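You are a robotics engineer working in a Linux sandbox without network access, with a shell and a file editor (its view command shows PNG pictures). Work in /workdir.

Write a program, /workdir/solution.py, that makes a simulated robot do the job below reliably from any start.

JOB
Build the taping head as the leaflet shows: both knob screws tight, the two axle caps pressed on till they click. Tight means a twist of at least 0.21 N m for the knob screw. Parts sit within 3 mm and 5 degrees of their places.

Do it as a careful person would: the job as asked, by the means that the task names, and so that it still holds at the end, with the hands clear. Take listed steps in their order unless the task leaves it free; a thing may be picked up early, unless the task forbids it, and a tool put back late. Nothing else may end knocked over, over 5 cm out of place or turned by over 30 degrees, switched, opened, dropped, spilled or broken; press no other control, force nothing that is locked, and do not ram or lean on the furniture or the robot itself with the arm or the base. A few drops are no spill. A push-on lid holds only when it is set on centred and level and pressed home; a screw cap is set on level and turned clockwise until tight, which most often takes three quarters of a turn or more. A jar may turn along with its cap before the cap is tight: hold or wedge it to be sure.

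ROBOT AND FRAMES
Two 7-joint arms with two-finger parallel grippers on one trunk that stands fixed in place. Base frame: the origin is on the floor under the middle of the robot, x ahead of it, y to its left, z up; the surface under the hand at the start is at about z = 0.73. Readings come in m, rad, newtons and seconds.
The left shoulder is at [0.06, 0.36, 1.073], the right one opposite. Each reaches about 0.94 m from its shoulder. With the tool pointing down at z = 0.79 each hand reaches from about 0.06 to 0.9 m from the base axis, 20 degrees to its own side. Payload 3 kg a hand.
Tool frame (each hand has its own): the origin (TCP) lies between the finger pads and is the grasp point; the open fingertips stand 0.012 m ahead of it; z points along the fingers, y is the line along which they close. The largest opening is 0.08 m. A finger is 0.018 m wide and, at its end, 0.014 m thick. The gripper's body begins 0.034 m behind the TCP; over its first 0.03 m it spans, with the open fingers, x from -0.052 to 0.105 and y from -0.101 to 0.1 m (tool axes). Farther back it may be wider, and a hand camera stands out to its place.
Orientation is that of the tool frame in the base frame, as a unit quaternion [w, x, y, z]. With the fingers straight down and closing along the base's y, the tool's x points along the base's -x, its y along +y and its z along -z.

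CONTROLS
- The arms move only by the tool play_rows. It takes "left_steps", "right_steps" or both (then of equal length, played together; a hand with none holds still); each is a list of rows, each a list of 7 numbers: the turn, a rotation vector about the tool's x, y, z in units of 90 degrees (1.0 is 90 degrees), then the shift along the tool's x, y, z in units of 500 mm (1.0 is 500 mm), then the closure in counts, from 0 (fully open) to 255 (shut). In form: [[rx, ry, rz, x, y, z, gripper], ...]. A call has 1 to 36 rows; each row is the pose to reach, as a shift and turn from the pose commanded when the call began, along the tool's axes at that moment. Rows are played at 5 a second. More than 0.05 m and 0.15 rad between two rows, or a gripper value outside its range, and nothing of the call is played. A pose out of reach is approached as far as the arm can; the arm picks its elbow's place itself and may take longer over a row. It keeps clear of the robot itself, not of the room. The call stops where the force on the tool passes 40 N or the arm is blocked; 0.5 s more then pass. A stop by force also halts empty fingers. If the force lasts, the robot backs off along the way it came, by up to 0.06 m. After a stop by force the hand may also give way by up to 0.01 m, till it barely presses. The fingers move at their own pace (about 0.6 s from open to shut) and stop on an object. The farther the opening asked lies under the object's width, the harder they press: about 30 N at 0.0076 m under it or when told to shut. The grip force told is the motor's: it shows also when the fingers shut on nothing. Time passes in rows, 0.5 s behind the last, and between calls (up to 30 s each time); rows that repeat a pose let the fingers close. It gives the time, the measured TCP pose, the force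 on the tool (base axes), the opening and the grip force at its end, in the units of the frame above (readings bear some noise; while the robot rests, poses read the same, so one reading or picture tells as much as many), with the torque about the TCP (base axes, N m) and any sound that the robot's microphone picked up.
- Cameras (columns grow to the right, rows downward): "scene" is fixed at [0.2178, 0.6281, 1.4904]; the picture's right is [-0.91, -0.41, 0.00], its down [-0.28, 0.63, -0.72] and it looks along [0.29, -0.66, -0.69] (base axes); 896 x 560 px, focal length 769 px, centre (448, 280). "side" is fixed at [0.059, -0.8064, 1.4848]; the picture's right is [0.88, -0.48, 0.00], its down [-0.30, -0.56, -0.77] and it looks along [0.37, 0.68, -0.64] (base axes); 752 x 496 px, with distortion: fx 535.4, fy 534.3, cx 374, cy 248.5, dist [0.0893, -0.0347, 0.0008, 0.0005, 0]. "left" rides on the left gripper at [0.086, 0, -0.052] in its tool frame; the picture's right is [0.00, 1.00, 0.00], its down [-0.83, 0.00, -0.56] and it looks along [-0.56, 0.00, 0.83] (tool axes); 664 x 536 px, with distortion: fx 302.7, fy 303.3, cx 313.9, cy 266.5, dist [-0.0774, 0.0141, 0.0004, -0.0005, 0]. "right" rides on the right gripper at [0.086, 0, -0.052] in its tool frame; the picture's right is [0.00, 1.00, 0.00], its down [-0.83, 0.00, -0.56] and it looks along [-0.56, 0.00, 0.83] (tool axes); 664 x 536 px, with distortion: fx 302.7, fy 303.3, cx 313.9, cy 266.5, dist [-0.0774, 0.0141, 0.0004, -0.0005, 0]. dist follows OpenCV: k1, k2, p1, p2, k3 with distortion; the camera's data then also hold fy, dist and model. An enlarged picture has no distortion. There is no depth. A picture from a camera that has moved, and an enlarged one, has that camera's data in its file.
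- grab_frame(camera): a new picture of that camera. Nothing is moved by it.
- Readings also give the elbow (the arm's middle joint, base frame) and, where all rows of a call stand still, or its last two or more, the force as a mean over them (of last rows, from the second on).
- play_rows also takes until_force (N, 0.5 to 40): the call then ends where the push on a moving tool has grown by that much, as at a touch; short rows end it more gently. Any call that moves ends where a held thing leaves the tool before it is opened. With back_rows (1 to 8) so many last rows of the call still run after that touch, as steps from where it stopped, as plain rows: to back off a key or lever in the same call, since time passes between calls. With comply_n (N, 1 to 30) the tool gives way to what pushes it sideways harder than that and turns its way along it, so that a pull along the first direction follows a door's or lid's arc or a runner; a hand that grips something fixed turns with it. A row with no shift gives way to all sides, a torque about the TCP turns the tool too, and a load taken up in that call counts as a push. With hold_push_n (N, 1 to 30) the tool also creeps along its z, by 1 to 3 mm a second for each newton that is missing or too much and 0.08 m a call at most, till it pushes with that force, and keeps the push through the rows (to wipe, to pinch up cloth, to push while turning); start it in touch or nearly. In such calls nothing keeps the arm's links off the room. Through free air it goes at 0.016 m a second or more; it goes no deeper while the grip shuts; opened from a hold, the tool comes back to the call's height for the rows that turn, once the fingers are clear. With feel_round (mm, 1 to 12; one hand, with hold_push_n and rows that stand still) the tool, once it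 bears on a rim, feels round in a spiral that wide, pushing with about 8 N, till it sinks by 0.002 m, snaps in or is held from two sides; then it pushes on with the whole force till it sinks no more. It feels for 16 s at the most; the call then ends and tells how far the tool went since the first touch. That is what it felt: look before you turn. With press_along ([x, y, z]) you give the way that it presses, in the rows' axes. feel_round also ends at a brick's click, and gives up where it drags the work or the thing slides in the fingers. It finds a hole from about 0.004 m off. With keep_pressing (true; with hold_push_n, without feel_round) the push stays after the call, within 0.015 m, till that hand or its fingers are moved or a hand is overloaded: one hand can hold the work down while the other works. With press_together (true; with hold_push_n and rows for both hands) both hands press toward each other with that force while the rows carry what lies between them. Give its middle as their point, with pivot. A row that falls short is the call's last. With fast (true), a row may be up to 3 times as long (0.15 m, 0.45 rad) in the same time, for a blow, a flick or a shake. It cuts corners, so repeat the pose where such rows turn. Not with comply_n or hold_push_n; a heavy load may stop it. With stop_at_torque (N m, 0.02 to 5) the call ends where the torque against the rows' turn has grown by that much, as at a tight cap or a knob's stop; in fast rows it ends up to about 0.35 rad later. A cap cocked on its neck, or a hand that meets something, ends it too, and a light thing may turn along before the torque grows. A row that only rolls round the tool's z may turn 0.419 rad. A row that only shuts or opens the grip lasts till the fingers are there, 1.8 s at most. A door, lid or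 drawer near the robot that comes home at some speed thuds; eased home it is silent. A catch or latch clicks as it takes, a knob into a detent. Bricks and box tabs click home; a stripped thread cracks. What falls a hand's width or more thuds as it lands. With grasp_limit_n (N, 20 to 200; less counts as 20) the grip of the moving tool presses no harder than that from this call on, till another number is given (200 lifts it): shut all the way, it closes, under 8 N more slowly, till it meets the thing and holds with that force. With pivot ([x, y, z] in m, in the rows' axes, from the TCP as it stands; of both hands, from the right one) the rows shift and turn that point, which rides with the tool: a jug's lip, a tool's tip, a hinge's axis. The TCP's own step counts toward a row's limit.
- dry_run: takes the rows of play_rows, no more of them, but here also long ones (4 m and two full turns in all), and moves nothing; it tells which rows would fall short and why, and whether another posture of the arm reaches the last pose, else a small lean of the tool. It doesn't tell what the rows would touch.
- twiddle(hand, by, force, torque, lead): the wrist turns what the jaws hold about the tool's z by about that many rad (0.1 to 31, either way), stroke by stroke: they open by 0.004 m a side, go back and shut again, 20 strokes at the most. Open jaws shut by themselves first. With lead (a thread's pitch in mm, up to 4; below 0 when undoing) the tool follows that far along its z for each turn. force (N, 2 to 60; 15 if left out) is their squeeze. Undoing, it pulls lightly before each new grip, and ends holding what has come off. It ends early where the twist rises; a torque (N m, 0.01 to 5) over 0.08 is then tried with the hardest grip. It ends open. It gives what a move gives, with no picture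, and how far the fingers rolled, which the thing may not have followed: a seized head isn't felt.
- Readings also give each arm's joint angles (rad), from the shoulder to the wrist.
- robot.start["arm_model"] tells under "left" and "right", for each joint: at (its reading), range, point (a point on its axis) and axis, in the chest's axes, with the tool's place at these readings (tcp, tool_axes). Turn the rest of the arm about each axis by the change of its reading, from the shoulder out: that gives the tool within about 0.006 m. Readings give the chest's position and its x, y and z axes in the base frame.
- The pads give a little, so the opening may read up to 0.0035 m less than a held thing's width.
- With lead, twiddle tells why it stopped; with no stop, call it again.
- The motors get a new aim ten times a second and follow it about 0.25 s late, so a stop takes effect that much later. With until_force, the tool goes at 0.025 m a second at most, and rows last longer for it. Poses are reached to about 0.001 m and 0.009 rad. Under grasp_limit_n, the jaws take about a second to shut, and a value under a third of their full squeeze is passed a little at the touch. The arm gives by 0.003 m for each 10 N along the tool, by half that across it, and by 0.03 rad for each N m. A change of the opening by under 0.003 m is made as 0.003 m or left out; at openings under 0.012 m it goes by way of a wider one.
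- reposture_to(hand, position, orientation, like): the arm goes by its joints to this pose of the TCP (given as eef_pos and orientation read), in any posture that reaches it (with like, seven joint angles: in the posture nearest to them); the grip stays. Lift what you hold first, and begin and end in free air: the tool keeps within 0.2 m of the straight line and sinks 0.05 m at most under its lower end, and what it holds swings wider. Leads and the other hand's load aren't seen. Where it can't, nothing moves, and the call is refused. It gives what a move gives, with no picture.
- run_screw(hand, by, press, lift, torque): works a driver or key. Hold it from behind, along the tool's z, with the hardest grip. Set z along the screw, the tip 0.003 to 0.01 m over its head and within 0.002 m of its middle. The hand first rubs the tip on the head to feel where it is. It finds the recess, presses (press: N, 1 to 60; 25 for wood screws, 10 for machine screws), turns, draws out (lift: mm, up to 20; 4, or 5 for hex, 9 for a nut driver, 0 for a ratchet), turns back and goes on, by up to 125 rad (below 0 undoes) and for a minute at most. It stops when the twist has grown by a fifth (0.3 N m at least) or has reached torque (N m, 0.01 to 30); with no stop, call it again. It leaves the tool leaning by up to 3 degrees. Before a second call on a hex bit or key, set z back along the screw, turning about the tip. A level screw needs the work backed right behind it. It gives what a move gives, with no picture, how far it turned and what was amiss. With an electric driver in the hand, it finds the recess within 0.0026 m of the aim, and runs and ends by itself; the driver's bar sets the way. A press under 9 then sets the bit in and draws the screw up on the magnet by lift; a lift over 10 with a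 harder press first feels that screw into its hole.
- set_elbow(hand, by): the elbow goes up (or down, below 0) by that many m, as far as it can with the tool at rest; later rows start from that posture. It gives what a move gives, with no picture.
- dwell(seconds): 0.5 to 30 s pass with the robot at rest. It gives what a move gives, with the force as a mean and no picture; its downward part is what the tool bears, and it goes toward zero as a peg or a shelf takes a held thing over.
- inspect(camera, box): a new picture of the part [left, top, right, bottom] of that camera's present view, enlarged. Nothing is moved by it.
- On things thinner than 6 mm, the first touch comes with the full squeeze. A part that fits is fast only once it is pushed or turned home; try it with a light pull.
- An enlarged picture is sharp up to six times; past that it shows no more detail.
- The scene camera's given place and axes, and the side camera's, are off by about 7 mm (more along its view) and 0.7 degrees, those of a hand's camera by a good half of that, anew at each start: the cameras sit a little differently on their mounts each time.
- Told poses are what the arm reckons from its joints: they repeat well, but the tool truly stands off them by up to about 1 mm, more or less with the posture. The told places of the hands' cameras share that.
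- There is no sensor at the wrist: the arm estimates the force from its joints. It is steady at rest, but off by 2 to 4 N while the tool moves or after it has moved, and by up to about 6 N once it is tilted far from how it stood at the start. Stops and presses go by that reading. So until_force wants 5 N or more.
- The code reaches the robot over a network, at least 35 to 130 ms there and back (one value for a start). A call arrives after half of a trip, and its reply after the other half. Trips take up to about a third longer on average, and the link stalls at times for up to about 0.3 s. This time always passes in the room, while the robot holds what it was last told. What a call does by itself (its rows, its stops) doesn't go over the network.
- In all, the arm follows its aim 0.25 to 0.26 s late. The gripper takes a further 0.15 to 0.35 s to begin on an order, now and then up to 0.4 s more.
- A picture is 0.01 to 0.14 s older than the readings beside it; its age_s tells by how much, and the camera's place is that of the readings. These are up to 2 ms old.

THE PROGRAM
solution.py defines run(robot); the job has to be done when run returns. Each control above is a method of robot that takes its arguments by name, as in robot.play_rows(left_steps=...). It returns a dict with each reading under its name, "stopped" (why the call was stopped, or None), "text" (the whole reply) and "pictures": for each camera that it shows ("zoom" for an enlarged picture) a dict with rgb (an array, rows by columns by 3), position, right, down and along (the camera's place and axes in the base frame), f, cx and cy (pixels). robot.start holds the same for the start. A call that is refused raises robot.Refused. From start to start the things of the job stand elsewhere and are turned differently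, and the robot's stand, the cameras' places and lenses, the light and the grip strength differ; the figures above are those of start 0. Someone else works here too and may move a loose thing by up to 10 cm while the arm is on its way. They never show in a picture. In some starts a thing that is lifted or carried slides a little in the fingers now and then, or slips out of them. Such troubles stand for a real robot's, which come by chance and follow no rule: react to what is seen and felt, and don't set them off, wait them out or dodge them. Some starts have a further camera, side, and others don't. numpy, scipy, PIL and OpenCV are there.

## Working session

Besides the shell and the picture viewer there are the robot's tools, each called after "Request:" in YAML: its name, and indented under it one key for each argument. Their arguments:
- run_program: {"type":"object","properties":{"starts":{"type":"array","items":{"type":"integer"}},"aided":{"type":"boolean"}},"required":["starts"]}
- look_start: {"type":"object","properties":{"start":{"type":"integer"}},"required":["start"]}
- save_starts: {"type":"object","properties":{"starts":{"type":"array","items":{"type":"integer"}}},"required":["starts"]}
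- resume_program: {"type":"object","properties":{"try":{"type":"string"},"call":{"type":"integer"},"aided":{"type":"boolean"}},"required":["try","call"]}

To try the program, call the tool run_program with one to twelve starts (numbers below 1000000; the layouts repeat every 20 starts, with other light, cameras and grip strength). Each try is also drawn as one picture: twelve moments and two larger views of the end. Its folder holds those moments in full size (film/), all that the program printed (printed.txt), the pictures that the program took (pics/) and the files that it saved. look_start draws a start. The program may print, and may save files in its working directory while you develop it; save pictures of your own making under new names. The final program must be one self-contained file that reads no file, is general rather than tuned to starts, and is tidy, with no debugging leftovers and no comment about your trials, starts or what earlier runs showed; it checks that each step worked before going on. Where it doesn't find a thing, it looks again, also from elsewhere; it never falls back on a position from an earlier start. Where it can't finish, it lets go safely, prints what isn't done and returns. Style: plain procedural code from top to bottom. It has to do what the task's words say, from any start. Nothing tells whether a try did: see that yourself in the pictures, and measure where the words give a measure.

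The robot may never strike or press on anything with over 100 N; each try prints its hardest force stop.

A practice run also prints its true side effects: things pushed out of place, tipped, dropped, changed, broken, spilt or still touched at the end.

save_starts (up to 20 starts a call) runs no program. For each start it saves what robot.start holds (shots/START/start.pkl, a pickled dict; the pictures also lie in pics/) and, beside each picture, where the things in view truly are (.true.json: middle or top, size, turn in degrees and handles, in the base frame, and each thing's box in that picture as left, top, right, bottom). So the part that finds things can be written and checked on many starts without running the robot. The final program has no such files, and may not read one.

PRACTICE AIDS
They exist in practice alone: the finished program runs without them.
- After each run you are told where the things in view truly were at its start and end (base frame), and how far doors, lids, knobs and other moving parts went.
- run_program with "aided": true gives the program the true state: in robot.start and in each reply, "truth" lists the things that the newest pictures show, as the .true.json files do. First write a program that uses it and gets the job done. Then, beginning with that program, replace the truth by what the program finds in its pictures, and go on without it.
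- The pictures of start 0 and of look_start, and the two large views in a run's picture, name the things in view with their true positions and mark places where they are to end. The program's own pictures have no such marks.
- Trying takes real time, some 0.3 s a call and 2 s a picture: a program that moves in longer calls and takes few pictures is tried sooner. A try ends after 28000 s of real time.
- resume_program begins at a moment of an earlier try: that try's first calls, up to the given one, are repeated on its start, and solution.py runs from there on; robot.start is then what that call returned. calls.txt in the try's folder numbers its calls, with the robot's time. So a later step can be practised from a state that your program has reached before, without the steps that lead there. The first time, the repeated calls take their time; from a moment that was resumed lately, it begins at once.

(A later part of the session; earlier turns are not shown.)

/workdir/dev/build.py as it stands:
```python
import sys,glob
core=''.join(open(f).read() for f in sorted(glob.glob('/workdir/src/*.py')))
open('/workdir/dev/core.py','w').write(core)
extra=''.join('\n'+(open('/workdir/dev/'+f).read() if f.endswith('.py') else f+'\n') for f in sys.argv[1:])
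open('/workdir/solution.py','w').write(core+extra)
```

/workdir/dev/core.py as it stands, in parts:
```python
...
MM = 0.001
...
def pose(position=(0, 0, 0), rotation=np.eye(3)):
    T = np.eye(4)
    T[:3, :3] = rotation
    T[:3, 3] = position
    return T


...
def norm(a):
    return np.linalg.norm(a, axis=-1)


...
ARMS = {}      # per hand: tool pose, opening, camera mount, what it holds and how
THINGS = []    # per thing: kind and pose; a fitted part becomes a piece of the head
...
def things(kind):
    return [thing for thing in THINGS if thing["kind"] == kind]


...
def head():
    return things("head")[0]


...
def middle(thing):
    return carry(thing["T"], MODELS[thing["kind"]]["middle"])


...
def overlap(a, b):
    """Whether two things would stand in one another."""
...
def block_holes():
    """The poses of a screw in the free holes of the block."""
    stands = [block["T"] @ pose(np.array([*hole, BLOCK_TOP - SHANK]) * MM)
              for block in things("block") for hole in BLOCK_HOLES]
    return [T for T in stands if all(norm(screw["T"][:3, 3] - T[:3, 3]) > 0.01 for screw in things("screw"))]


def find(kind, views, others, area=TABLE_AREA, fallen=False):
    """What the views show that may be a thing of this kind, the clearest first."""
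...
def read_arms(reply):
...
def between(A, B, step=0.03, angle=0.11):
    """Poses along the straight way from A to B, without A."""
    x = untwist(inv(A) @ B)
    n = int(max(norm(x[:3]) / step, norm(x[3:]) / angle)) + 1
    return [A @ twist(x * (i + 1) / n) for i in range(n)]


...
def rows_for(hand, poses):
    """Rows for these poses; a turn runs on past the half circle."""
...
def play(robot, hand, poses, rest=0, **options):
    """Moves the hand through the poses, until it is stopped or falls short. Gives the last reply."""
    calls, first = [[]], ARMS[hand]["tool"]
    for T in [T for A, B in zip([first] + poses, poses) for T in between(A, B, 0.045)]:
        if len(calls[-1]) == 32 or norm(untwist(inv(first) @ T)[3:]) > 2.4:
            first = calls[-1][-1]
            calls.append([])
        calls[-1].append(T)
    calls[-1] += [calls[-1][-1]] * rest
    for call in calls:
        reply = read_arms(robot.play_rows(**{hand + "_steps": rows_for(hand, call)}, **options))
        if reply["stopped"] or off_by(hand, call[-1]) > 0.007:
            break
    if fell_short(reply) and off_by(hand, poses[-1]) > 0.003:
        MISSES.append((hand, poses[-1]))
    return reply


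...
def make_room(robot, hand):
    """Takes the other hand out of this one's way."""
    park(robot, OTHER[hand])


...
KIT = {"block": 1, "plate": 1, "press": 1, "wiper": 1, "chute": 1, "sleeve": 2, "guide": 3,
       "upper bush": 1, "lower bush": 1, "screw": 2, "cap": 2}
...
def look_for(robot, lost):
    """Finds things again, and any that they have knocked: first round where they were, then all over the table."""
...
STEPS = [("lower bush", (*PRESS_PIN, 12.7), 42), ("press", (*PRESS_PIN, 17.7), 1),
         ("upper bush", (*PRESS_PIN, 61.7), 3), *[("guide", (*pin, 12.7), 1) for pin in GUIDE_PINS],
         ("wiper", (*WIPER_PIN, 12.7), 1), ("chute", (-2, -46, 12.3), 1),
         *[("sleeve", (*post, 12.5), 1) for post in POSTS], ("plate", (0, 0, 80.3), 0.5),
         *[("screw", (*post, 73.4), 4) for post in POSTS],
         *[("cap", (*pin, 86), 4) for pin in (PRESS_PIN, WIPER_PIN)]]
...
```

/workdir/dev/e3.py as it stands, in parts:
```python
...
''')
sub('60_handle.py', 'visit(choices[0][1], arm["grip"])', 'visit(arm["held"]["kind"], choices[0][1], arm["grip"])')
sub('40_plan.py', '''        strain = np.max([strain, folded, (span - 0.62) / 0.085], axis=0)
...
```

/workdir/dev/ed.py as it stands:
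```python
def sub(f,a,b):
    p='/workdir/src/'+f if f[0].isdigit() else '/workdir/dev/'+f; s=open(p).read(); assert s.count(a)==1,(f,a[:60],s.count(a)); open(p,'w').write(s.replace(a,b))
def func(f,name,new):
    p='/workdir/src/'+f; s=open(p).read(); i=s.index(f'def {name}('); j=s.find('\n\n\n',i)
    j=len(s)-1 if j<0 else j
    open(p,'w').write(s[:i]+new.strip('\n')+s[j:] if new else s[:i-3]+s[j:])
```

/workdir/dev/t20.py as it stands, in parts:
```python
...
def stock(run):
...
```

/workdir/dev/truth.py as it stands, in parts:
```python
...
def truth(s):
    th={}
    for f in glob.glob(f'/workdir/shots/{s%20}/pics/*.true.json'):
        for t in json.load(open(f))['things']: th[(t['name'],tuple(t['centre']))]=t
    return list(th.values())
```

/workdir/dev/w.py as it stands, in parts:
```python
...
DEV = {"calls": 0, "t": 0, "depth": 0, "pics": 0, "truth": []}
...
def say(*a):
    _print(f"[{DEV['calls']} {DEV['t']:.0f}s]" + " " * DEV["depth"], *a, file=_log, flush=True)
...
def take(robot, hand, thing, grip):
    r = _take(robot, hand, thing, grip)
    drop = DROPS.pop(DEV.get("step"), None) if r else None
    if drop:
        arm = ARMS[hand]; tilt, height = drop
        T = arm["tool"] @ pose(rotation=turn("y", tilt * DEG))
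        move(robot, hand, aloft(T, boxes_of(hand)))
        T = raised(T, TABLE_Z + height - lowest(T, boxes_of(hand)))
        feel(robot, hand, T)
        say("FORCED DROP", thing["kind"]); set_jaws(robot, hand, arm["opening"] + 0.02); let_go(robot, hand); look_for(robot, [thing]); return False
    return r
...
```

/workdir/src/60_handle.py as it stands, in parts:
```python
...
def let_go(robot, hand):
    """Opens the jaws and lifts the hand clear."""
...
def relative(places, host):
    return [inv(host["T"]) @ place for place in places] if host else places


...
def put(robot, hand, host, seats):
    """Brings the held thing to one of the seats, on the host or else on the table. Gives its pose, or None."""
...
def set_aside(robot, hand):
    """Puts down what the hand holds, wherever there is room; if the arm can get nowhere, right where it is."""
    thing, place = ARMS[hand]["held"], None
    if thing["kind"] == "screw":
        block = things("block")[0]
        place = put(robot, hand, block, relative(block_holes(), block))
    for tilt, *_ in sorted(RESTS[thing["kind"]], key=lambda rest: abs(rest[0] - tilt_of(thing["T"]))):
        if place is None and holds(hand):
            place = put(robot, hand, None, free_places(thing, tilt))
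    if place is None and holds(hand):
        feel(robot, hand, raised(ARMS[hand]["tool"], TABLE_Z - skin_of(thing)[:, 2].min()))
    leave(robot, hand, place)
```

```bash
cd /workdir/dev && cat > t24.py <<'E'
from t20 import *
KINDS = {'head frame':'head','spacer sleeve':'sleeve','guide roller':'guide','wiper roller':'wiper','press roller':'press','flanged bush':'bush','tape chute':'chute','cover plate':'plate','knob screw':'screw','axle cap':'cap'}
runs=sorted(os.path.basename(d) for p in sys.argv[2:] for d in glob.glob(f'/workdir/runs/{p}*'))[int(sys.argv[1])::2]
for run in runs:
    try: V=stock(run)
    except Exception as e: print(run,'ERR',e); continue
    tr=truth(int(run.split('start')[1])); out=[]
    for kind,count in KIT.items():
        c=find(kind,V,THINGS); ch=[]; doubts=0
        for t in c:
            if len(ch)==count: break
            if any(overlap(t,o) for o in THINGS+ch): continue
            d=min([norm(np.array(x['centre'])[:2]-middle(t)[:2]) for x in tr if KINDS.get(x['name'],'?') in kind],default=0)
            if d>0.012:
                out.append(f"FALSE {kind} {t['share']:.2f}/{t['score']:.2f} d{d:.3f}"); continue
            if t['score']<1.15: out.append(f"doubt {kind} {t['share']:.2f}/{t['score']:.2f}")
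            ch.append(t)
        if len(ch)<count: out.append(f'MISSING {kind}')
        THINGS.extend(ch)
    print(run,len(V),out,flush=True)
E
export OMP_NUM_THREADS=1; (python t24.py 0 018 020 022 > /tmp/a.txt 2>&1 & python t24.py 1 018 020 022 > /tmp/b.txt 2>&1; wait); cat /tmp/a.txt /tmp/b.txt | sort
```

```text
018_start49 8 ['doubt guide 0.66/1.09', 'doubt guide 0.61/1.04']
018_start50 8 ['doubt guide 0.71/1.15']
018_start51 8 []
018_start52 8 ['doubt guide 0.79/1.13', 'doubt guide 0.62/0.95', 'doubt guide 0.56/0.94']
018_start53 8 []
018_start54 8 []
018_start55 8 ['doubt guide 0.63/1.04']
018_start56 8 []
018_start57 8 ['doubt block 0.37/0.82', 'doubt guide 0.70/1.10', 'doubt guide 0.61/1.02']
018_start58 8 []
018_start59 8 []
018_start60 8 ['doubt guide 0.69/1.10', 'doubt guide 0.63/1.08']
020_start61 8 ['doubt guide 0.68/1.09']
020_start62 8 ['doubt guide 0.64/1.06']
020_start63 8 ['doubt guide 0.81/1.15']
020_start64 8 []
020_start65 8 ['doubt guide 0.76/1.13', 'doubt guide 0.75/1.10']
020_start66 8 ['doubt sleeve 0.67/1.10', 'doubt guide 0.71/1.13']
020_start67 8 ['doubt sleeve 0.60/1.14', 'doubt guide 0.68/1.13']
020_start68 8 []
020_start70 8 []
020_start72 8 []
020_start79 8 ['doubt guide 0.73/1.14']
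020_start80 8 ['doubt guide 0.67/1.09', 'doubt guide 0.59/0.98', 'doubt guide 0.59/0.96']
022_start82 8 ['doubt guide 0.71/1.15', 'doubt guide 0.69/1.12', 'doubt guide 0.68/1.10']
022_start84 8 []
022_start85 8 ['doubt guide 0.78/1.14', 'doubt guide 0.66/1.01']
022_start86 8 ['doubt sleeve 0.67/1.12', 'doubt guide 0.63/1.04']
022_start87 8 []
022_start89 8 []
022_start93 8 ['doubt guide 0.75/1.14']
022_start94 8 ['doubt guide 0.69/1.03', 'doubt guide 0.62/0.95', 'doubt guide 0.62/0.92']
022_start99 8 []
```

```bash
cd /workdir && for d in runs/01[78]* runs/02*; do grep -B3 -A6 "left the tool" $d/log.txt | grep -E "left the tool|> put|take =|> look_for" | sed -E 's/; the commanded.*gap/ gap/; s/play_rows//; s/ +/ /g' | cut -c1-130 | tr '\n' ' ' | sed "s|^|${d#runs/} |; s/$/\n/"; done | cut -c1-420
```

```text
018_start50 [442 568s] {} | stopped in row 10 (right hand): the held thing left the tool gap 0.0 z 0.8558 [444 571s] > look_for (plate@[ 0.346 -0.42 0.849]) 
018_start51 [266 357s] {} | stopped in row 4 (left hand): the held thing left the tool gap 0.0 z 0.8293 [268 360s] > look_for (chute@[0.377 0.046 0.805]) [348 475s] {} | stopped in row 6 (left hand): the held thing left the tool gap 0.0 z 0.8548 [350 478s] > look_for (sleeve@[0.639 0.372 0.83 ]) 
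018_start52 [355 464s] {} | heard: thud / stopped in row 14 (right hand): the held thing left the tool gap 0.0 z 0.9191 [357 466s] > look_for (sleeve@[0.502 0.216 0.893]) 
018_start55 [75 114s] {} | stopped in row 11 (left hand): the held thing left the tool gap 0.0 z 0.871 [77 116s] > look_for (lower bush@[ 0.428 -0.111 0.862]) [388 545s] {} | stops so far: 1, the hardest at 40 N / stopped in row 5 (left hand): the held thing left the tool gap 0.0 z 0.8086 [390 548s] > look_for (plate@[ 0.317 -0.287 0.803]) 
018_start56 [129 182s] < take = True cpu0.2 [129 182s] > put left head@[ 0.545 -0.09 0.78 ] ([0.044 0.01 0.0647]y0t0.0) [132 184s] {} | heard: thud / stopped in row 6 (left hand): the held thing left the tool gap 0.0 z 0.8862 [134 187s] > look_for (upper bush@[ 0.533 -0.055 0.872]) [183 258s] {} | stopped in row 6 (left hand): the held thing left the tool gap 0.0 z 0.8109 [185 261s] > look_for (upper bush@[ 0.442 -0.
020_start63 [160 233s] < take = True cpu0.2 [160 233s] > put left None ([0.5222 0.4054 0.73 ]y0t0.0, [0.6022 0.4054 0.73 ]y0t0.0, [0.5222 0.3254 0.73 ]y0t0.0, [ 0.6222 -0.554 [163 235s] {} | heard: thud / stopped in row 11 (left hand): the held thing left the tool gap 0.0 z 0.9176 [165 238s] > look_for (guide@[0.602 0.405 0.894]) [411 571s] {} | stopped in row 4 (left hand): the held thing left the tool gap 0.0 z 0.8
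020_start66 [221 293s] < take = True cpu0.2 [221 293s] > put left head@[ 0.409 -0.049 0.78 ] ([-0.012 0.044 0.0137]y0t0.0) [224 294s] {} | heard: thud / stopped in row 3 (left hand): the held thing left the tool gap 0.0 z 0.9166 [226 297s] > look_for (guide@[0.492 0.151 0.893]) [302 393s] {} | stopped in row 5 (left hand): the held thing left the tool gap 0.0 z 0.8424 [304 396s] > look_for (guide@[ 0.243 -0.008 0.819
020_start67 [215 288s] {} | stopped in row 4 (right hand): the held thing left the tool gap 0.0 z 0.8308 [217 291s] > look_for (guide@[0.429 0.205 0.806]) [383 510s] {} | stopped in row 5 (right hand): the held thing left the tool gap 0.0 z 0.8442 [385 512s] > look_for (sleeve@[ 0.608 -0.616 0.818]) 
022_start85 [141 218s] < take = True cpu0.1 [141 218s] > put left None ([ 0.3949 -0.0254 0.7409]y0t50.0, [ 0.3959 -0.0288 0.7409]y30t50.0, [ 0.3984 -0.0313 0.7409]y60t50.0, [ [144 221s] {} | heard: thud / stopped in row 12 (left hand): the held thing left the tool gap 0.0 z 0.8809 [146 224s] > look_for (lower bush@[0.511 0.434 0.879]) [474 676s] < take = True cpu0.2 [474 676s] > put right head@[ 0.561 -0.11 0.779] ([
022_start86 [162 238s] {} | stopped in row 10 (left hand): the held thing left the tool gap 0.0 z 0.8549 [164 240s] > look_for (lower bush@[0.402 0.091 0.844]) [525 748s] {} | stopped in row 5 (right hand): the held thing left the tool gap 0.0 z 0.841 [527 752s] > look_for (sleeve@[ 0.565 -0.075 0.815]) 
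022_start87 [161 216s] < take = True cpu0.2 [161 216s] > put left head@[ 0.489 -0.043 0.78 ] ([0.044 0.01 0.0187]y0t0.0) [164 219s] {} | heard: thud / stopped in row 8 (left hand): the held thing left the tool gap 0.0 z 0.9098 [327 433s] {} | stopped in row 6 (left hand): the held thing left the tool gap 0.0 z 0.8568 [329 436s] > look_for (guide@[0.428 0.204 0.833]) 
022_start89 [185 263s] {} | stopped in row 4 (right hand): the held thing left the tool gap 0.0 z 0.7979 [187 266s] > look_for (upper bush@[ 0.527 -0.591 0.782]) [413 572s] {} | stopped in row 4 (right hand): the held thing left the tool gap 0.0 z 0.8321 [415 575s] > look_for (sleeve@[0.338 0.027 0.807]) 
022_start99 [427 596s] < take = True cpu0.2 [427 596s] > put right head@[ 0.458 -0.055 0.78 ] ([-0.002 -0.046 0.0133]y0t0.0) [430 598s] {} | heard: thud / stopped in row 7 (right hand): the held thing left the tool gap 0.0 z 0.9176 [432 600s] > look_for (chute@[0.5 0.096 0.893]) [513 707s] {} | stopped in row 6 (left hand): the held thing left the tool gap 0.0 z 0.8495 [515 710s] > look_for (sleeve@[0.304 0.318 0.825grep: runs/021_start79/log.txt: No such file or directory
```

```bash
cd /workdir/dev && python - <<'E'
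from ed import *
sub('w.py','''    if drop:
        arm = ARMS[hand]; tilt, height = drop
''','''    if isinstance(drop, float):
        arm = ARMS[hand]; make_room(robot, hand)
        goal = head()["T"] @ pose(np.array(STEPS[DEV["step"]][1]) * MM)
        T = arm["tool"].copy(); T[:2, 3] += drop * (goal[:2, 3] - thing["T"][:2, 3])
        way = between(arm["tool"], T, 0.03); rows = rows_for(hand, way + [T] * 3)
        for row in rows[-5:]: row[6] = max(0, int(255 * (1 - (arm["opening"] + 0.02) / 0.08)))
        read_arms(robot.play_rows(**{hand + "_steps": rows[-36:]})); arm["closure"] = rows[-1][6]
        say("FORCED DROP", thing["kind"]); let_go(robot, hand); look_for(robot, [thing]); return False
    if drop:
        arm = ARMS[hand]; tilt, height = drop
''')
sub('60_handle.py','''    if thing["kind"] == "screw":
        block = things("block")[0]
        place = put(robot, hand, block, relative(block_holes(), block))
''','''    for block in things("block") if thing["kind"] == "screw" else []:
        place = put(robot, hand, block, relative(block_holes(), block))
''')
E
python build.py w.py 'MAX_CALLS=1500; DROPSETS=[{0:0.8,4:0.7,7:(50,0.05),13:0.8},{2:0.8,6:0.6,8:0.8,11:0.7},{1:0.7,5:0.85,7:0.7,12:0.85,14:0.5}]'
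```

```text
(no output)
```

Request:
run_program:
  starts: [101,102,103,104,105,106,107,108,109,110,111,112]
  aided: true

```text
start 101: the program ran to its end; ended at 164 s after 94 calls; force stops 0; side effects: none; picture: runs/023_start101/film.png
truly, at the start (base frame, m): head frame middle [0.442, -0.011, 0.778], turned 91.0 degrees; spacer sleeve middle [0.423, 0.381, 0.764], turned -168.0 degrees; spacer sleeve middle [0.567, 0.071, 0.764], turned 18.0 degrees; guide roller middle [0.554, 0.25, 0.763], turned 62.0 degrees; guide roller middle [0.603, -0.039, 0.763], turned -14.0 degrees; guide roller middle [0.703, 0.214, 0.763], turned 39.0 degrees; wiper roller middle [0.454, 0.325, 0.763], turned -173.0 degrees; press roller middle [0.478, 0.174, 0.758], turned 20.0 degrees; flanged bush middle [0.337, 0.025, 0.739], turned 26.0 degrees; flanged bush middle [0.367, 0.151, 0.739], turned -102.0 degrees; tape chute middle [0.348, 0.257, 0.763], turned 26.0 degrees; cover plate middle [0.376, -0.314, 0.746], turned -92.0 degrees; knob screw middle [0.542, -0.243, 0.74], turned -42.0 degrees; knob screw middle [0.575, -0.201, 0.74], turned -151.0 degrees; axle cap middle [0.599, 0.014, 0.738], turned 147.0 degrees; axle cap middle [0.461, -0.163, 0.738], turned -30.0 degrees
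truly, at the end (base frame, m): head frame middle [0.442, -0.011, 0.778], turned 91.0 degrees; spacer sleeve middle [0.423, 0.381, 0.764], turned -168.0 degrees; spacer sleeve middle [0.567, 0.071, 0.764], turned 18.0 degrees; guide roller middle [0.554, 0.25, 0.763], turned 62.0 degrees; guide roller middle [0.603, -0.039, 0.763], turned -14.0 degrees; guide roller middle [0.703, 0.214, 0.763], turned 39.0 degrees; wiper roller middle [0.454, 0.325, 0.763], turned -173.0 degrees; press roller middle [0.478, 0.174, 0.758], turned 20.0 degrees; flanged bush middle [0.406, 0.03, 0.752], turned 26.0 degrees; flanged bush middle [0.367, 0.151, 0.739], turned -102.0 degrees; tape chute middle [0.348, 0.257, 0.763], turned 26.0 degrees; cover plate middle [0.376, -0.314, 0.746], turned -92.0 degrees; knob screw middle [0.542, -0.243, 0.74], turned -42.0 degrees; knob screw middle [0.575, -0.201, 0.74], turned -151.0 degrees; axle cap middle [0.599, 0.014, 0.738], turned 147.0 degrees; axle cap middle [0.461, -0.163, 0.738], turned -30.0 degrees
Stopped: no way was found to take the lower flanged bush to its place.
Not fitted: lower flanged bush, press roller, upper flanged bush, guide roller, guide roller, guide roller, wiper roller, tape chute, spacer sleeve, spacer sleeve, cover plate, knob screw, knob screw, axle cap, axle cap

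start 102: the program ran to its end; ended at 237 s after 150 calls; force stops 0; side effects: none; picture: runs/023_start102/film.png
truly, at the start (base frame, m): head frame middle [0.401, -0.081, 0.778], turned -87.0 degrees; spacer sleeve middle [0.511, -0.221, 0.764], turned -172.0 degrees; spacer sleeve middle [0.56, 0.131, 0.764], turned -13.0 degrees; guide roller middle [0.41, 0.148, 0.763], turned -124.0 degrees; guide roller middle [0.539, -0.021, 0.763], turned -128.0 degrees; guide roller middle [0.254, 0.141, 0.763], turned -73.0 degrees; wiper roller middle [0.265, 0.228, 0.763], turned -46.0 degrees; press roller middle [0.466, 0.238, 0.758], turned 113.0 degrees; flanged bush middle [0.482, 0.104, 0.739], turned 131.0 degrees; flanged bush middle [0.288, 0.091, 0.739], turned -80.0 degrees; tape chute middle [0.267, -0.051, 0.763], turned -104.0 degrees; cover plate middle [0.311, -0.401, 0.746], turned -97.0 degrees; knob screw middle [0.539, -0.16, 0.74], turned 59.0 degrees; knob screw middle [0.438, -0.266, 0.74], turned -169.0 degrees; axle cap middle [0.522, -0.31, 0.738], turned -166.0 degrees; axle cap middle [0.411, -0.552, 0.738], turned -36.0 degrees
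truly, at the end (base frame, m): head frame middle [0.401, -0.081, 0.778], turned -87.0 degrees; spacer sleeve middle [0.511, -0.221, 0.764], turned -172.0 degrees; spacer sleeve middle [0.56, 0.131, 0.764], turned -13.0 degrees; guide roller middle [0.41, 0.148, 0.763], turned -124.0 degrees; guide roller middle [0.603, -0.402, 0.763], turned 134.0 degrees; guide roller middle [0.254, 0.141, 0.763], turned -73.0 degrees; wiper roller middle [0.265, 0.228, 0.763], turned -46.0 degrees; press roller middle [0.466, 0.238, 0.758], turned 113.0 degrees; flanged bush middle [0.436, -0.05, 0.752], turned 130.0 degrees; flanged bush middle [0.288, 0.091, 0.739], turned -80.0 degrees; tape chute middle [0.267, -0.051, 0.763], turned -104.0 degrees; cover plate middle [0.311, -0.401, 0.746], turned -97.0 degrees; knob screw middle [0.607, -0.524, 0.74], turned 23.0 degrees; knob screw middle [0.438, -0.266, 0.74], turned -169.0 degrees; axle cap middle [0.522, -0.31, 0.738], turned -166.0 degrees; axle cap middle [0.411, -0.552, 0.738], turned -36.0 degrees
Stopped: no way was found to take the lower flanged bush to its place.
Not fitted: lower flanged bush, press roller, upper flanged bush, guide roller, guide roller, guide roller, wiper roller, tape chute, spacer sleeve, spacer sleeve, cover plate, knob screw, knob screw, axle cap, axle cap

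start 103: the program ran to its end; ended at 574 s after 360 calls; force stops 0; side effects: none; picture: runs/023_start103/film.png
truly, at the start (base frame, m): head frame middle [0.65, -0.05, 0.778], turned -90.0 degrees; spacer sleeve middle [0.782, 0.264, 0.764], turned -68.0 degrees; spacer sleeve middle [0.728, 0.175, 0.764], turned 151.0 degrees; guide roller middle [0.639, 0.257, 0.763], turned 127.0 degrees; guide roller middle [0.534, 0.052, 0.763], turned -9.0 degrees; guide roller middle [0.581, 0.185, 0.763], turned -4.0 degrees; wiper roller middle [0.576, 0.109, 0.763], turned -162.0 degrees; press roller middle [0.553, 0.272, 0.758], turned -41.0 degrees; flanged bush middle [0.711, 0.392, 0.739], turned 153.0 degrees; flanged bush middle [0.63, 0.207, 0.739], turned -94.0 degrees; tape chute middle [0.68, 0.105, 0.763], turned 10.0 degrees; cover plate middle [0.601, -0.327, 0.746], turned -90.0 degrees; knob screw middle [0.537, -0.046, 0.74], turned 179.0 degrees; knob screw middle [0.745, -0.118, 0.74], turned -90.0 degrees; axle cap middle [0.829, -0.217, 0.738], turned -50.0 degrees; axle cap middle [0.502, -0.315, 0.738], turned -44.0 degrees
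truly, at the end (base frame, m): head frame middle [0.65, -0.05, 0.778], turned -90.0 degrees; spacer sleeve middle [0.782, 0.264, 0.764], turned -68.0 degrees; spacer sleeve middle [0.728, 0.175, 0.764], turned 151.0 degrees; guide roller middle [0.639, 0.257, 0.763], turned 127.0 degrees; guide roller middle [0.524, 0.387, 0.763], turned -51.0 degrees; guide roller middle [0.581, 0.185, 0.763], turned -4.0 degrees; wiper roller middle [0.663, 0.386, 0.763], turned -128.0 degrees; press roller middle [0.553, 0.272, 0.758], turned -41.0 degrees; flanged bush middle [0.575, 0.056, 0.741], turned -131.0 degrees; flanged bush middle [0.63, 0.207, 0.739], turned -94.0 degrees; tape chute middle [0.68, 0.105, 0.763], turned 10.0 degrees; cover plate middle [0.601, -0.327, 0.746], turned -90.0 degrees; knob screw middle [0.537, -0.046, 0.74], turned 179.0 degrees; knob screw middle [0.521, -0.675, 0.74], turned -94.0 degrees; axle cap middle [0.829, -0.217, 0.738], turned -50.0 degrees; axle cap middle [0.502, -0.315, 0.738], turned -44.0 degrees
Stopped: the lower flanged bush could not be fitted.
Not fitted: lower flanged bush, press roller, upper flanged bush, guide roller, guide roller, guide roller, wiper roller, tape chute, spacer sleeve, spacer sleeve, cover plate, knob screw, knob screw, axle cap, axle cap

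start 104: the program ran to its end; ended at 1037 s after 650 calls; force stops 0; side effects: none; picture: runs/023_start104/film.png
truly, at the start (base frame, m): head frame middle [0.585, -0.044, 0.778], turned 82.0 degrees; spacer sleeve middle [0.529, 0.116, 0.764], turned 45.0 degrees; spacer sleeve middle [0.397, 0.321, 0.764], turned 113.0 degrees; guide roller middle [0.372, 0.223, 0.763], turned 67.0 degrees; guide roller middle [0.443, -0.155, 0.763], turned -118.0 degrees; guide roller middle [0.527, 0.185, 0.763], turned -168.0 degrees; wiper roller middle [0.608, 0.298, 0.763], turned 139.0 degrees; press roller middle [0.615, 0.217, 0.758], turned -106.0 degrees; flanged bush middle [0.461, 0.155, 0.739], turned -25.0 degrees; flanged bush middle [0.377, 0.108, 0.739], turned -78.0 degrees; tape chute middle [0.453, -0.022, 0.763], turned -51.0 degrees; cover plate middle [0.441, -0.349, 0.746], turned -89.0 degrees; knob screw middle [0.387, -0.168, 0.74], turned 58.0 degrees; knob screw middle [0.673, -0.372, 0.74], turned -39.0 degrees; axle cap middle [0.428, 0.052, 0.738], turned -136.0 degrees; axle cap middle [0.379, -0.056, 0.738], turned -148.0 degrees
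truly, at the end (base frame, m): head frame middle [0.585, -0.044, 0.778], turned 82.0 degrees; spacer sleeve middle [0.45, -0.175, 0.764], turned 11.0 degrees; spacer sleeve middle [0.397, 0.321, 0.764], turned 113.0 degrees; guide roller middle [0.583, -0.1, 0.776], turned -74.0 degrees; guide roller middle [0.531, -0.126, 0.776], turned -105.0 degrees; guide roller middle [0.54, -0.05, 0.776], turned 164.0 degrees; wiper roller middle [0.636, 0.041, 0.776], turned 69.0 degrees; press roller middle [0.582, 0.001, 0.777], turned 97.0 degrees; flanged bush middle [0.581, 0.001, 0.752], turned 19.0 degrees; flanged bush middle [0.581, 0.001, 0.801], turned -78.0 degrees; tape chute middle [0.587, -0.049, 0.759], turned -70.0 degrees; cover plate middle [0.441, -0.349, 0.746], turned -89.0 degrees; knob screw middle [0.383, -0.165, 0.74], turned 97.0 degrees; knob screw middle [0.673, -0.372, 0.74], turned -39.0 degrees; axle cap middle [0.428, 0.052, 0.738], turned -136.0 degrees; axle cap middle [0.379, -0.056, 0.738], turned -148.0 degrees
Stopped: the tape chute was not found again.
Not fitted: tape chute, spacer sleeve, spacer sleeve, cover plate, knob screw, knob screw, axle cap, axle cap

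start 105: the program ran to its end; ended at 299 s after 200 calls; force stops 0; side effects: none; picture: runs/023_start105/film.png
truly, at the start (base frame, m): head frame middle [0.56, -0.11, 0.778], turned 87.0 degrees; spacer sleeve middle [0.567, 0.215, 0.764], turned -45.0 degrees; spacer sleeve middle [0.472, 0.141, 0.764], turned 78.0 degrees; guide roller middle [0.399, -0.222, 0.763], turned -106.0 degrees; guide roller middle [0.415, -0.133, 0.763], turned -122.0 degrees; guide roller middle [0.548, 0.075, 0.763], turned 122.0 degrees; wiper roller middle [0.543, 0.135, 0.763], turned -56.0 degrees; press roller middle [0.643, 0.054, 0.758], turned 76.0 degrees; flanged bush middle [0.44, 0.249, 0.739], turned -101.0 degrees; flanged bush middle [0.459, 0.076, 0.739], turned -57.0 degrees; tape chute middle [0.539, 0.315, 0.763], turned 135.0 degrees; cover plate middle [0.457, -0.408, 0.746], turned -102.0 degrees; knob screw middle [0.701, -0.243, 0.74], turned 12.0 degrees; knob screw middle [0.706, -0.438, 0.74], turned 77.0 degrees; axle cap middle [0.608, -0.272, 0.738], turned 174.0 degrees; axle cap middle [0.669, -0.475, 0.738], turned 69.0 degrees
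truly, at the end (base frame, m): head frame middle [0.56, -0.11, 0.778], turned 87.0 degrees; spacer sleeve middle [0.567, 0.215, 0.764], turned -45.0 degrees; spacer sleeve middle [0.472, 0.141, 0.764], turned 78.0 degrees; guide roller middle [0.399, -0.222, 0.763], turned -106.0 degrees; guide roller middle [0.415, -0.133, 0.763], turned -122.0 degrees; guide roller middle [0.548, 0.075, 0.763], turned 122.0 degrees; wiper roller middle [0.543, 0.135, 0.763], turned -56.0 degrees; press roller middle [0.552, -0.066, 0.777], turned 63.0 degrees; flanged bush middle [0.552, -0.066, 0.752], turned -156.0 degrees; flanged bush middle [0.515, -0.01, 0.82], turned -57.0 degrees; tape chute middle [0.539, 0.315, 0.763], turned 135.0 degrees; cover plate middle [0.457, -0.408, 0.746], turned -102.0 degrees; knob screw middle [0.701, -0.243, 0.74], turned 12.0 degrees; knob screw middle [0.706, -0.438, 0.74], turned 77.0 degrees; axle cap middle [0.608, -0.272, 0.738], turned 174.0 degrees; axle cap middle [0.669, -0.475, 0.738], turned 69.0 degrees
Stopped: the upper flanged bush was not found again.
Not fitted: upper flanged bush, guide roller, guide roller, guide roller, wiper roller, tape chute, spacer sleeve, spacer sleeve, cover plate, knob screw, knob screw, axle cap, axle cap

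start 106: the program ran to its end; ended at 493 s after 324 calls; force stops 0; side effects: none; picture: runs/023_start106/film.png
truly, at the start (base frame, m): head frame middle [0.408, -0.049, 0.778], turned -90.0 degrees; spacer sleeve middle [0.565, -0.075, 0.764], turned -133.0 degrees; spacer sleeve middle [0.426, 0.397, 0.764], turned -134.0 degrees; guide roller middle [0.509, 0.227, 0.763], turned -2.0 degrees; guide roller middle [0.551, 0.212, 0.763], turned -93.0 degrees; guide roller middle [0.258, -0.03, 0.763], turned 103.0 degrees; wiper roller middle [0.402, 0.127, 0.763], turned 178.0 degrees; press roller middle [0.292, -0.095, 0.758], turned 174.0 degrees; flanged bush middle [0.46, 0.108, 0.739], turned 127.0 degrees; flanged bush middle [0.356, 0.239, 0.739], turned -128.0 degrees; tape chute middle [0.32, 0.127, 0.763], turned -147.0 degrees; cover plate middle [0.287, -0.312, 0.746], turned -90.0 degrees; knob screw middle [0.469, -0.443, 0.74], turned 26.0 degrees; knob screw middle [0.439, -0.191, 0.74], turned -165.0 degrees; axle cap middle [0.224, -0.167, 0.738], turned -47.0 degrees; axle cap middle [0.557, 0.0, 0.738], turned 114.0 degrees
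truly, at the end (base frame, m): head frame middle [0.408, -0.049, 0.778], turned -90.0 degrees; spacer sleeve middle [0.565, -0.075, 0.764], turned -133.0 degrees; spacer sleeve middle [0.426, 0.397, 0.764], turned -134.0 degrees; guide roller middle [0.509, 0.227, 0.763], turned -2.0 degrees; guide roller middle [0.551, 0.212, 0.763], turned -93.0 degrees; guide roller middle [0.258, -0.03, 0.763], turned 103.0 degrees; wiper roller middle [0.402, 0.127, 0.763], turned 178.0 degrees; press roller middle [0.418, -0.093, 0.777], turned -89.0 degrees; flanged bush middle [0.418, -0.093, 0.752], turned 180.0 degrees; flanged bush middle [0.376, 0.081, 0.745], turned 171.0 degrees; tape chute middle [0.32, 0.127, 0.763], turned -147.0 degrees; cover plate middle [0.287, -0.312, 0.746], turned -90.0 degrees; knob screw middle [0.469, -0.443, 0.74], turned 26.0 degrees; knob screw middle [0.465, -0.307, 0.765], turned 49.0 degrees; axle cap middle [0.224, -0.167, 0.738], turned -47.0 degrees; axle cap middle [0.625, -0.423, 0.738], turned -4.0 degrees
Stopped: the upper flanged bush was not found again.
Not fitted: upper flanged bush, guide roller, guide roller, guide roller, wiper roller, tape chute, spacer sleeve, spacer sleeve, cover plate, knob screw, knob screw, axle cap, axle cap

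start 107: the program ran to its end; ended at 916 s after 567 calls; force stops 0; side effects: none; picture: runs/023_start107/film.png
truly, at the start (base frame, m): head frame middle [0.489, -0.042, 0.778], turned -18.0 degrees; spacer sleeve middle [0.29, 0.155, 0.764], turned 88.0 degrees; spacer sleeve middle [0.503, 0.257, 0.764], turned -4.0 degrees; guide roller middle [0.359, 0.378, 0.763], turned 115.0 degrees; guide roller middle [0.428, 0.204, 0.763], turned 111.0 degrees; guide roller middle [0.342, 0.195, 0.763], turned 99.0 degrees; wiper roller middle [0.573, 0.281, 0.763], turned 48.0 degrees; press roller middle [0.557, 0.115, 0.758], turned 25.0 degrees; flanged bush middle [0.321, -0.072, 0.739], turned -65.0 degrees; flanged bush middle [0.333, 0.144, 0.739], turned -88.0 degrees; tape chute middle [0.403, 0.129, 0.763], turned 129.0 degrees; cover plate middle [0.383, -0.408, 0.746], turned 104.0 degrees; knob screw middle [0.593, -0.286, 0.74], turned 136.0 degrees; knob screw middle [0.591, -0.381, 0.74], turned -160.0 degrees; axle cap middle [0.584, -0.203, 0.738], turned -63.0 degrees; axle cap middle [0.323, -0.177, 0.738], turned 113.0 degrees
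truly, at the end (base frame, m): head frame middle [0.489, -0.042, 0.778], turned -18.0 degrees; spacer sleeve middle [0.468, 0.006, 0.777], turned 86.0 degrees; spacer sleeve middle [0.417, 0.027, 0.843], turned 0.0 degrees; guide roller middle [0.434, -0.031, 0.776], turned 37.0 degrees; guide roller middle [0.418, 0.025, 0.776], turned 101.0 degrees; guide roller middle [0.491, 0.004, 0.776], turned -9.0 degrees; wiper roller middle [0.565, -0.106, 0.776], turned -62.0 degrees; press roller middle [0.534, -0.046, 0.777], turned -21.0 degrees; flanged bush middle [0.534, -0.046, 0.752], turned -20.0 degrees; flanged bush middle [0.534, -0.046, 0.801], turned -42.0 degrees; tape chute middle [0.473, -0.084, 0.776], turned -18.0 degrees; cover plate middle [0.383, -0.408, 0.746], turned 104.0 degrees; knob screw middle [0.593, -0.286, 0.74], turned 136.0 degrees; knob screw middle [0.591, -0.381, 0.74], turned -160.0 degrees; axle cap middle [0.584, -0.203, 0.738], turned -63.0 degrees; axle cap middle [0.323, -0.177, 0.738], turned 113.0 degrees
Stopped: the spacer sleeve was not found again.
Not fitted: spacer sleeve, spacer sleeve, cover plate, knob screw, knob screw, axle cap, axle cap

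start 108: the program ran to its end; ended at 292 s after 198 calls; force stops 0; side effects: none; picture: runs/023_start108/film.png
truly, at the start (base frame, m): head frame middle [0.382, -0.18, 0.778], turned -87.0 degrees; spacer sleeve middle [0.467, 0.078, 0.764], turned -73.0 degrees; spacer sleeve middle [0.516, 0.025, 0.764], turned -171.0 degrees; guide roller middle [0.51, -0.26, 0.763], turned 22.0 degrees; guide roller middle [0.598, 0.15, 0.763], turned -156.0 degrees; guide roller middle [0.529, -0.159, 0.763], turned -42.0 degrees; wiper roller middle [0.32, 0.221, 0.763], turned 1.0 degrees; press roller middle [0.306, 0.037, 0.758], turned 2.0 degrees; flanged bush middle [0.435, 0.014, 0.739], turned 37.0 degrees; flanged bush middle [0.241, 0.115, 0.739], turned -81.0 degrees; tape chute middle [0.269, -0.037, 0.763], turned 79.0 degrees; cover plate middle [0.306, -0.54, 0.746], turned 94.0 degrees; knob screw middle [0.423, -0.471, 0.74], turned -13.0 degrees; knob screw middle [0.555, -0.474, 0.74], turned -76.0 degrees; axle cap middle [0.522, -0.405, 0.738], turned 39.0 degrees; axle cap middle [0.277, -0.219, 0.738], turned 115.0 degrees
truly, at the end (base frame, m): head frame middle [0.382, -0.18, 0.778], turned -87.0 degrees; spacer sleeve middle [0.467, 0.078, 0.764], turned -73.0 degrees; spacer sleeve middle [0.516, 0.025, 0.764], turned -171.0 degrees; guide roller middle [0.51, -0.26, 0.763], turned 22.0 degrees; guide roller middle [0.598, 0.15, 0.763], turned -156.0 degrees; guide roller middle [0.529, -0.159, 0.763], turned -42.0 degrees; wiper roller middle [0.32, 0.221, 0.763], turned 1.0 degrees; press roller middle [0.394, -0.224, 0.777], turned 13.0 degrees; flanged bush middle [0.393, -0.224, 0.752], turned -75.0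 degrees; flanged bush middle [0.359, -0.156, 0.752], turned -89.0 degrees; tape chute middle [0.269, -0.037, 0.763], turned 79.0 degrees; cover plate middle [0.306, -0.54, 0.746], turned 94.0 degrees; knob screw middle [0.423, -0.471, 0.74], turned -13.0 degrees; knob screw middle [0.555, -0.474, 0.74], turned -76.0 degrees; axle cap middle [0.522, -0.405, 0.738], turned 39.0 degrees; axle cap middle [0.594, -0.614, 0.738], turned 152.0 degrees
Stopped: no way was found to take the upper flanged bush to its place.
Not fitted: upper flanged bush, guide roller, guide roller, guide roller, wiper roller, tape chute, spacer sleeve, spacer sleeve, cover plate, knob screw, knob screw, axle cap, axle cap

start 109: the program ran to its end; ended at 322 s after 211 calls; force stops 0; side effects: none; picture: runs/023_start109/film.png
truly, at the start (base frame, m): head frame middle [0.577, -0.087, 0.778], turned -81.0 degrees; spacer sleeve middle [0.601, 0.127, 0.764], turned 52.0 degrees; spacer sleeve middle [0.339, 0.028, 0.764], turned -180.0 degrees; guide roller middle [0.329, 0.173, 0.763], turned -75.0 degrees; guide roller middle [0.461, 0.033, 0.763], turned 83.0 degrees; guide roller middle [0.512, 0.186, 0.763], turned -81.0 degrees; wiper roller middle [0.5, 0.099, 0.763], turned 162.0 degrees; press roller middle [0.381, 0.29, 0.758], turned 44.0 degrees; flanged bush middle [0.403, -0.049, 0.739], turned -73.0 degrees; flanged bush middle [0.384, 0.144, 0.739], turned -104.0 degrees; tape chute middle [0.389, -0.152, 0.763], turned 90.0 degrees; cover plate middle [0.419, -0.411, 0.746], turned -107.0 degrees; knob screw middle [0.602, -0.256, 0.74], turned 107.0 degrees; knob screw middle [0.6, -0.519, 0.74], turned -16.0 degrees; axle cap middle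 [0.372, -0.23, 0.738], turned -45.0 degrees; axle cap middle [0.648, -0.361, 0.738], turned -118.0 degrees
truly, at the end (base frame, m): head frame middle [0.577, -0.087, 0.778], turned -81.0 degrees; spacer sleeve middle [0.601, 0.127, 0.764], turned 52.0 degrees; spacer sleeve middle [0.339, 0.028, 0.764], turned -180.0 degrees; guide roller middle [0.329, 0.173, 0.763], turned -75.0 degrees; guide roller middle [0.461, 0.033, 0.763], turned 83.0 degrees; guide roller middle [0.512, 0.186, 0.763], turned -81.0 degrees; wiper roller middle [0.497, 0.104, 0.763], turned 161.0 degrees; press roller middle [0.513, 0.064, 0.754], turned -64.0 degrees; flanged bush middle [0.593, -0.129, 0.752], turned -72.0 degrees; flanged bush middle [0.384, 0.144, 0.739], turned -104.0 degrees; tape chute middle [0.389, -0.152, 0.763], turned 90.0 degrees; cover plate middle [0.419, -0.411, 0.746], turned -107.0 degrees; knob screw middle [0.602, -0.256, 0.74], turned 107.0 degrees; knob screw middle [0.6, -0.519, 0.74], turned -16.0 degrees; axle cap middle [0.372, -0.23, 0.738], turned -45.0 degrees; axle cap middle [0.648, -0.361, 0.738], turned -118.0 degrees
Stopped: the press roller was not found again.
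Not fitted: press roller, upper flanged bush, guide roller, guide roller, guide roller, wiper roller, tape chute, spacer sleeve, spacer sleeve, cover plate, knob screw, knob screw, axle cap, axle cap

start 110: the program ran to its end; ended at 231 s after 157 calls; force stops 0; side effects: none; picture: runs/023_start110/film.png
truly, at the start (base frame, m): head frame middle [0.423, -0.146, 0.778], turned -85.0 degrees; spacer sleeve middle [0.378, 0.161, 0.764], turned 172.0 degrees; spacer sleeve middle [0.514, 0.076, 0.764], turned 46.0 degrees; guide roller middle [0.44, 0.031, 0.763], turned 13.0 degrees; guide roller middle [0.577, -0.003, 0.763], turned 96.0 degrees; guide roller middle [0.316, 0.173, 0.763], turned 40.0 degrees; wiper roller middle [0.372, 0.027, 0.763], turned -32.0 degrees; press roller middle [0.47, 0.158, 0.758], turned 115.0 degrees; flanged bush middle [0.279, -0.158, 0.739], turned -160.0 degrees; flanged bush middle [0.312, 0.014, 0.739], turned -56.0 degrees; tape chute middle [0.496, 0.239, 0.763], turned -143.0 degrees; cover plate middle [0.346, -0.42, 0.746], turned -90.0 degrees; knob screw middle [0.551, -0.212, 0.74], turned -158.0 degrees; knob screw middle [0.488, -0.337, 0.74], turned 124.0 degrees; axle cap middle [0.615, -0.441, 0.738], turned -12.0 degrees; axle cap middle [0.603, -0.381, 0.738], turned -36.0 degrees
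truly, at the end (base frame, m): head frame middle [0.423, -0.146, 0.778], turned -85.0 degrees; spacer sleeve middle [0.378, 0.161, 0.764], turned 172.0 degrees; spacer sleeve middle [0.514, 0.076, 0.764], turned 46.0 degrees; guide roller middle [0.44, 0.031, 0.763], turned 13.0 degrees; guide roller middle [0.577, -0.003, 0.763], turned 96.0 degrees; guide roller middle [0.316, 0.173, 0.763], turned 40.0 degrees; wiper roller middle [0.372, 0.027, 0.763], turned -32.0 degrees; press roller middle [0.437, -0.189, 0.777], turned 33.0 degrees; flanged bush middle [0.437, -0.189, 0.752], turned -144.0 degrees; flanged bush middle [0.399, -0.124, 0.752], turned -55.0 degrees; tape chute middle [0.496, 0.239, 0.763], turned -143.0 degrees; cover plate middle [0.346, -0.42, 0.746], turned -90.0 degrees; knob screw middle [0.551, -0.212, 0.74], turned -158.0 degrees; knob screw middle [0.488, -0.337, 0.74], turned 124.0 degrees; axle cap middle [0.615, -0.441, 0.738], turned -12.0 degrees; axle cap middle [0.603, -0.381, 0.738], turned -36.0 degrees
Stopped: no way was found to take the upper flanged bush to its place.
Not fitted: upper flanged bush, guide roller, guide roller, guide roller, wiper roller, tape chute, spacer sleeve, spacer sleeve, cover plate, knob screw, knob screw, axle cap, axle cap

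start 111: the program ran to its end; ended at 241 s after 170 calls; force stops 0; side effects: none; picture: runs/023_start111/film.png
truly, at the start (base frame, m): head frame middle [0.503, -0.069, 0.778], turned 90.0 degrees; spacer sleeve middle [0.639, 0.373, 0.764], turned -95.0 degrees; spacer sleeve middle [0.674, 0.198, 0.764], turned 110.0 degrees; guide roller middle [0.596, 0.14, 0.763], turned 13.0 degrees; guide roller middle [0.423, 0.263, 0.763], turned -63.0 degrees; guide roller middle [0.697, 0.252, 0.763], turned 146.0 degrees; wiper roller middle [0.654, -0.026, 0.763], turned -62.0 degrees; press roller middle [0.407, 0.318, 0.758], turned 179.0 degrees; flanged bush middle [0.383, -0.019, 0.739], turned 6.0 degrees; flanged bush middle [0.474, 0.093, 0.739], turned -76.0 degrees; tape chute middle [0.378, 0.047, 0.763], turned -40.0 degrees; cover plate middle [0.411, -0.368, 0.746], turned -95.0 degrees; knob screw middle [0.641, -0.146, 0.74], turned -13.0 degrees; knob screw middle [0.414, -0.126, 0.74], turned 5.0 degrees; axle cap middle [0.659, -0.303, 0.738], turned 40.0 degrees; axle cap middle [0.673, -0.439, 0.738], turned -34.0 degrees
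truly, at the end (base frame, m): head frame middle [0.503, -0.069, 0.778], turned 90.0 degrees; spacer sleeve middle [0.639, 0.373, 0.764], turned -95.0 degrees; spacer sleeve middle [0.674, 0.198, 0.764], turned 110.0 degrees; guide roller middle [0.596, 0.14, 0.763], turned 13.0 degrees; guide roller middle [0.423, 0.263, 0.763], turned -63.0 degrees; guide roller middle [0.697, 0.252, 0.763], turned 146.0 degrees; wiper roller middle [0.654, -0.026, 0.763], turned -62.0 degrees; press roller middle [0.494, -0.026, 0.777], turned 136.0 degrees; flanged bush middle [0.493, -0.025, 0.752], turned 151.0 degrees; flanged bush middle [0.483, 0.021, 0.752], turned -76.0 degrees; tape chute middle [0.568, 0.266, 0.763], turned -59.0 degrees; cover plate middle [0.411, -0.368, 0.746], turned -95.0 degrees; knob screw middle [0.641, -0.146, 0.74], turned -13.0 degrees; knob screw middle [0.414, -0.126, 0.74], turned 5.0 degrees; axle cap middle [0.659, -0.303, 0.738], turned 40.0 degrees; axle cap middle [0.673, -0.439, 0.738], turned -34.0 degrees
Stopped: no way was found to take the upper flanged bush to its place.
Not fitted: upper flanged bush, guide roller, guide roller, guide roller, wiper roller, tape chute, spacer sleeve, spacer sleeve, cover plate, knob screw, knob screw, axle cap, axle cap

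start 112: the program ran to its end; ended at 291 s after 197 calls; force stops 0; side effects: none; picture: runs/023_start112/film.png
truly, at the start (base frame, m): head frame middle [0.528, -0.037, 0.778], turned -89.0 degrees; spacer sleeve middle [0.393, 0.146, 0.764], turned 116.0 degrees; spacer sleeve middle [0.502, 0.215, 0.764], turned 82.0 degrees; guide roller middle [0.394, -0.003, 0.763], turned 79.0 degrees; guide roller middle [0.673, -0.055, 0.763], turned -41.0 degrees; guide roller middle [0.459, 0.377, 0.763], turned 107.0 degrees; wiper roller middle [0.426, 0.047, 0.763], turned -89.0 degrees; press roller middle [0.619, 0.252, 0.758], turned 103.0 degrees; flanged bush middle [0.783, 0.254, 0.739], turned -178.0 degrees; flanged bush middle [0.432, 0.214, 0.739], turned -90.0 degrees; tape chute middle [0.553, 0.169, 0.763], turned 2.0 degrees; cover plate middle [0.509, -0.305, 0.746], turned -90.0 degrees; knob screw middle [0.664, -0.171, 0.74], turned -69.0 degrees; knob screw middle [0.654, -0.406, 0.74], turned 39.0 degrees; axle cap middle [0.391, -0.206, 0.738], turned 57.0 degrees; axle cap middle [0.407, -0.16, 0.738], turned 34.0 degrees
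truly, at the end (base frame, m): head frame middle [0.528, -0.037, 0.778], turned -89.0 degrees; spacer sleeve middle [0.393, 0.146, 0.764], turned 116.0 degrees; spacer sleeve middle [0.502, 0.215, 0.764], turned 82.0 degrees; guide roller middle [0.672, 0.39, 0.763], turned -170.0 degrees; guide roller middle [0.673, -0.055, 0.763], turned -41.0 degrees; guide roller middle [0.459, 0.377, 0.763], turned 107.0 degrees; wiper roller middle [0.591, 0.331, 0.763], turned 29.0 degrees; press roller middle [0.539, -0.081, 0.777], turned 81.0 degrees; flanged bush middle [0.539, -0.081, 0.752], turned 130.0 degrees; flanged bush middle [0.514, -0.012, 0.752], turned -94.0 degrees; tape chute middle [0.553, 0.169, 0.763], turned 2.0 degrees; cover plate middle [0.509, -0.305, 0.746], turned -90.0 degrees; knob screw middle [0.664, -0.171, 0.74], turned -69.0 degrees; knob screw middle [0.654, -0.406, 0.74], turned 39.0 degrees; axle cap middle [0.391, -0.206, 0.738], turned 57.0 degrees; axle cap middle [0.407, -0.16, 0.738], turned 34.0 degrees
Stopped: no way was found to take the upper flanged bush to its place.
Not fitted: upper flanged bush, guide roller, guide roller, guide roller, wiper roller, tape chute, spacer sleeve, spacer sleeve, cover plate, knob screw, knob screw, axle cap, axle cap
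```

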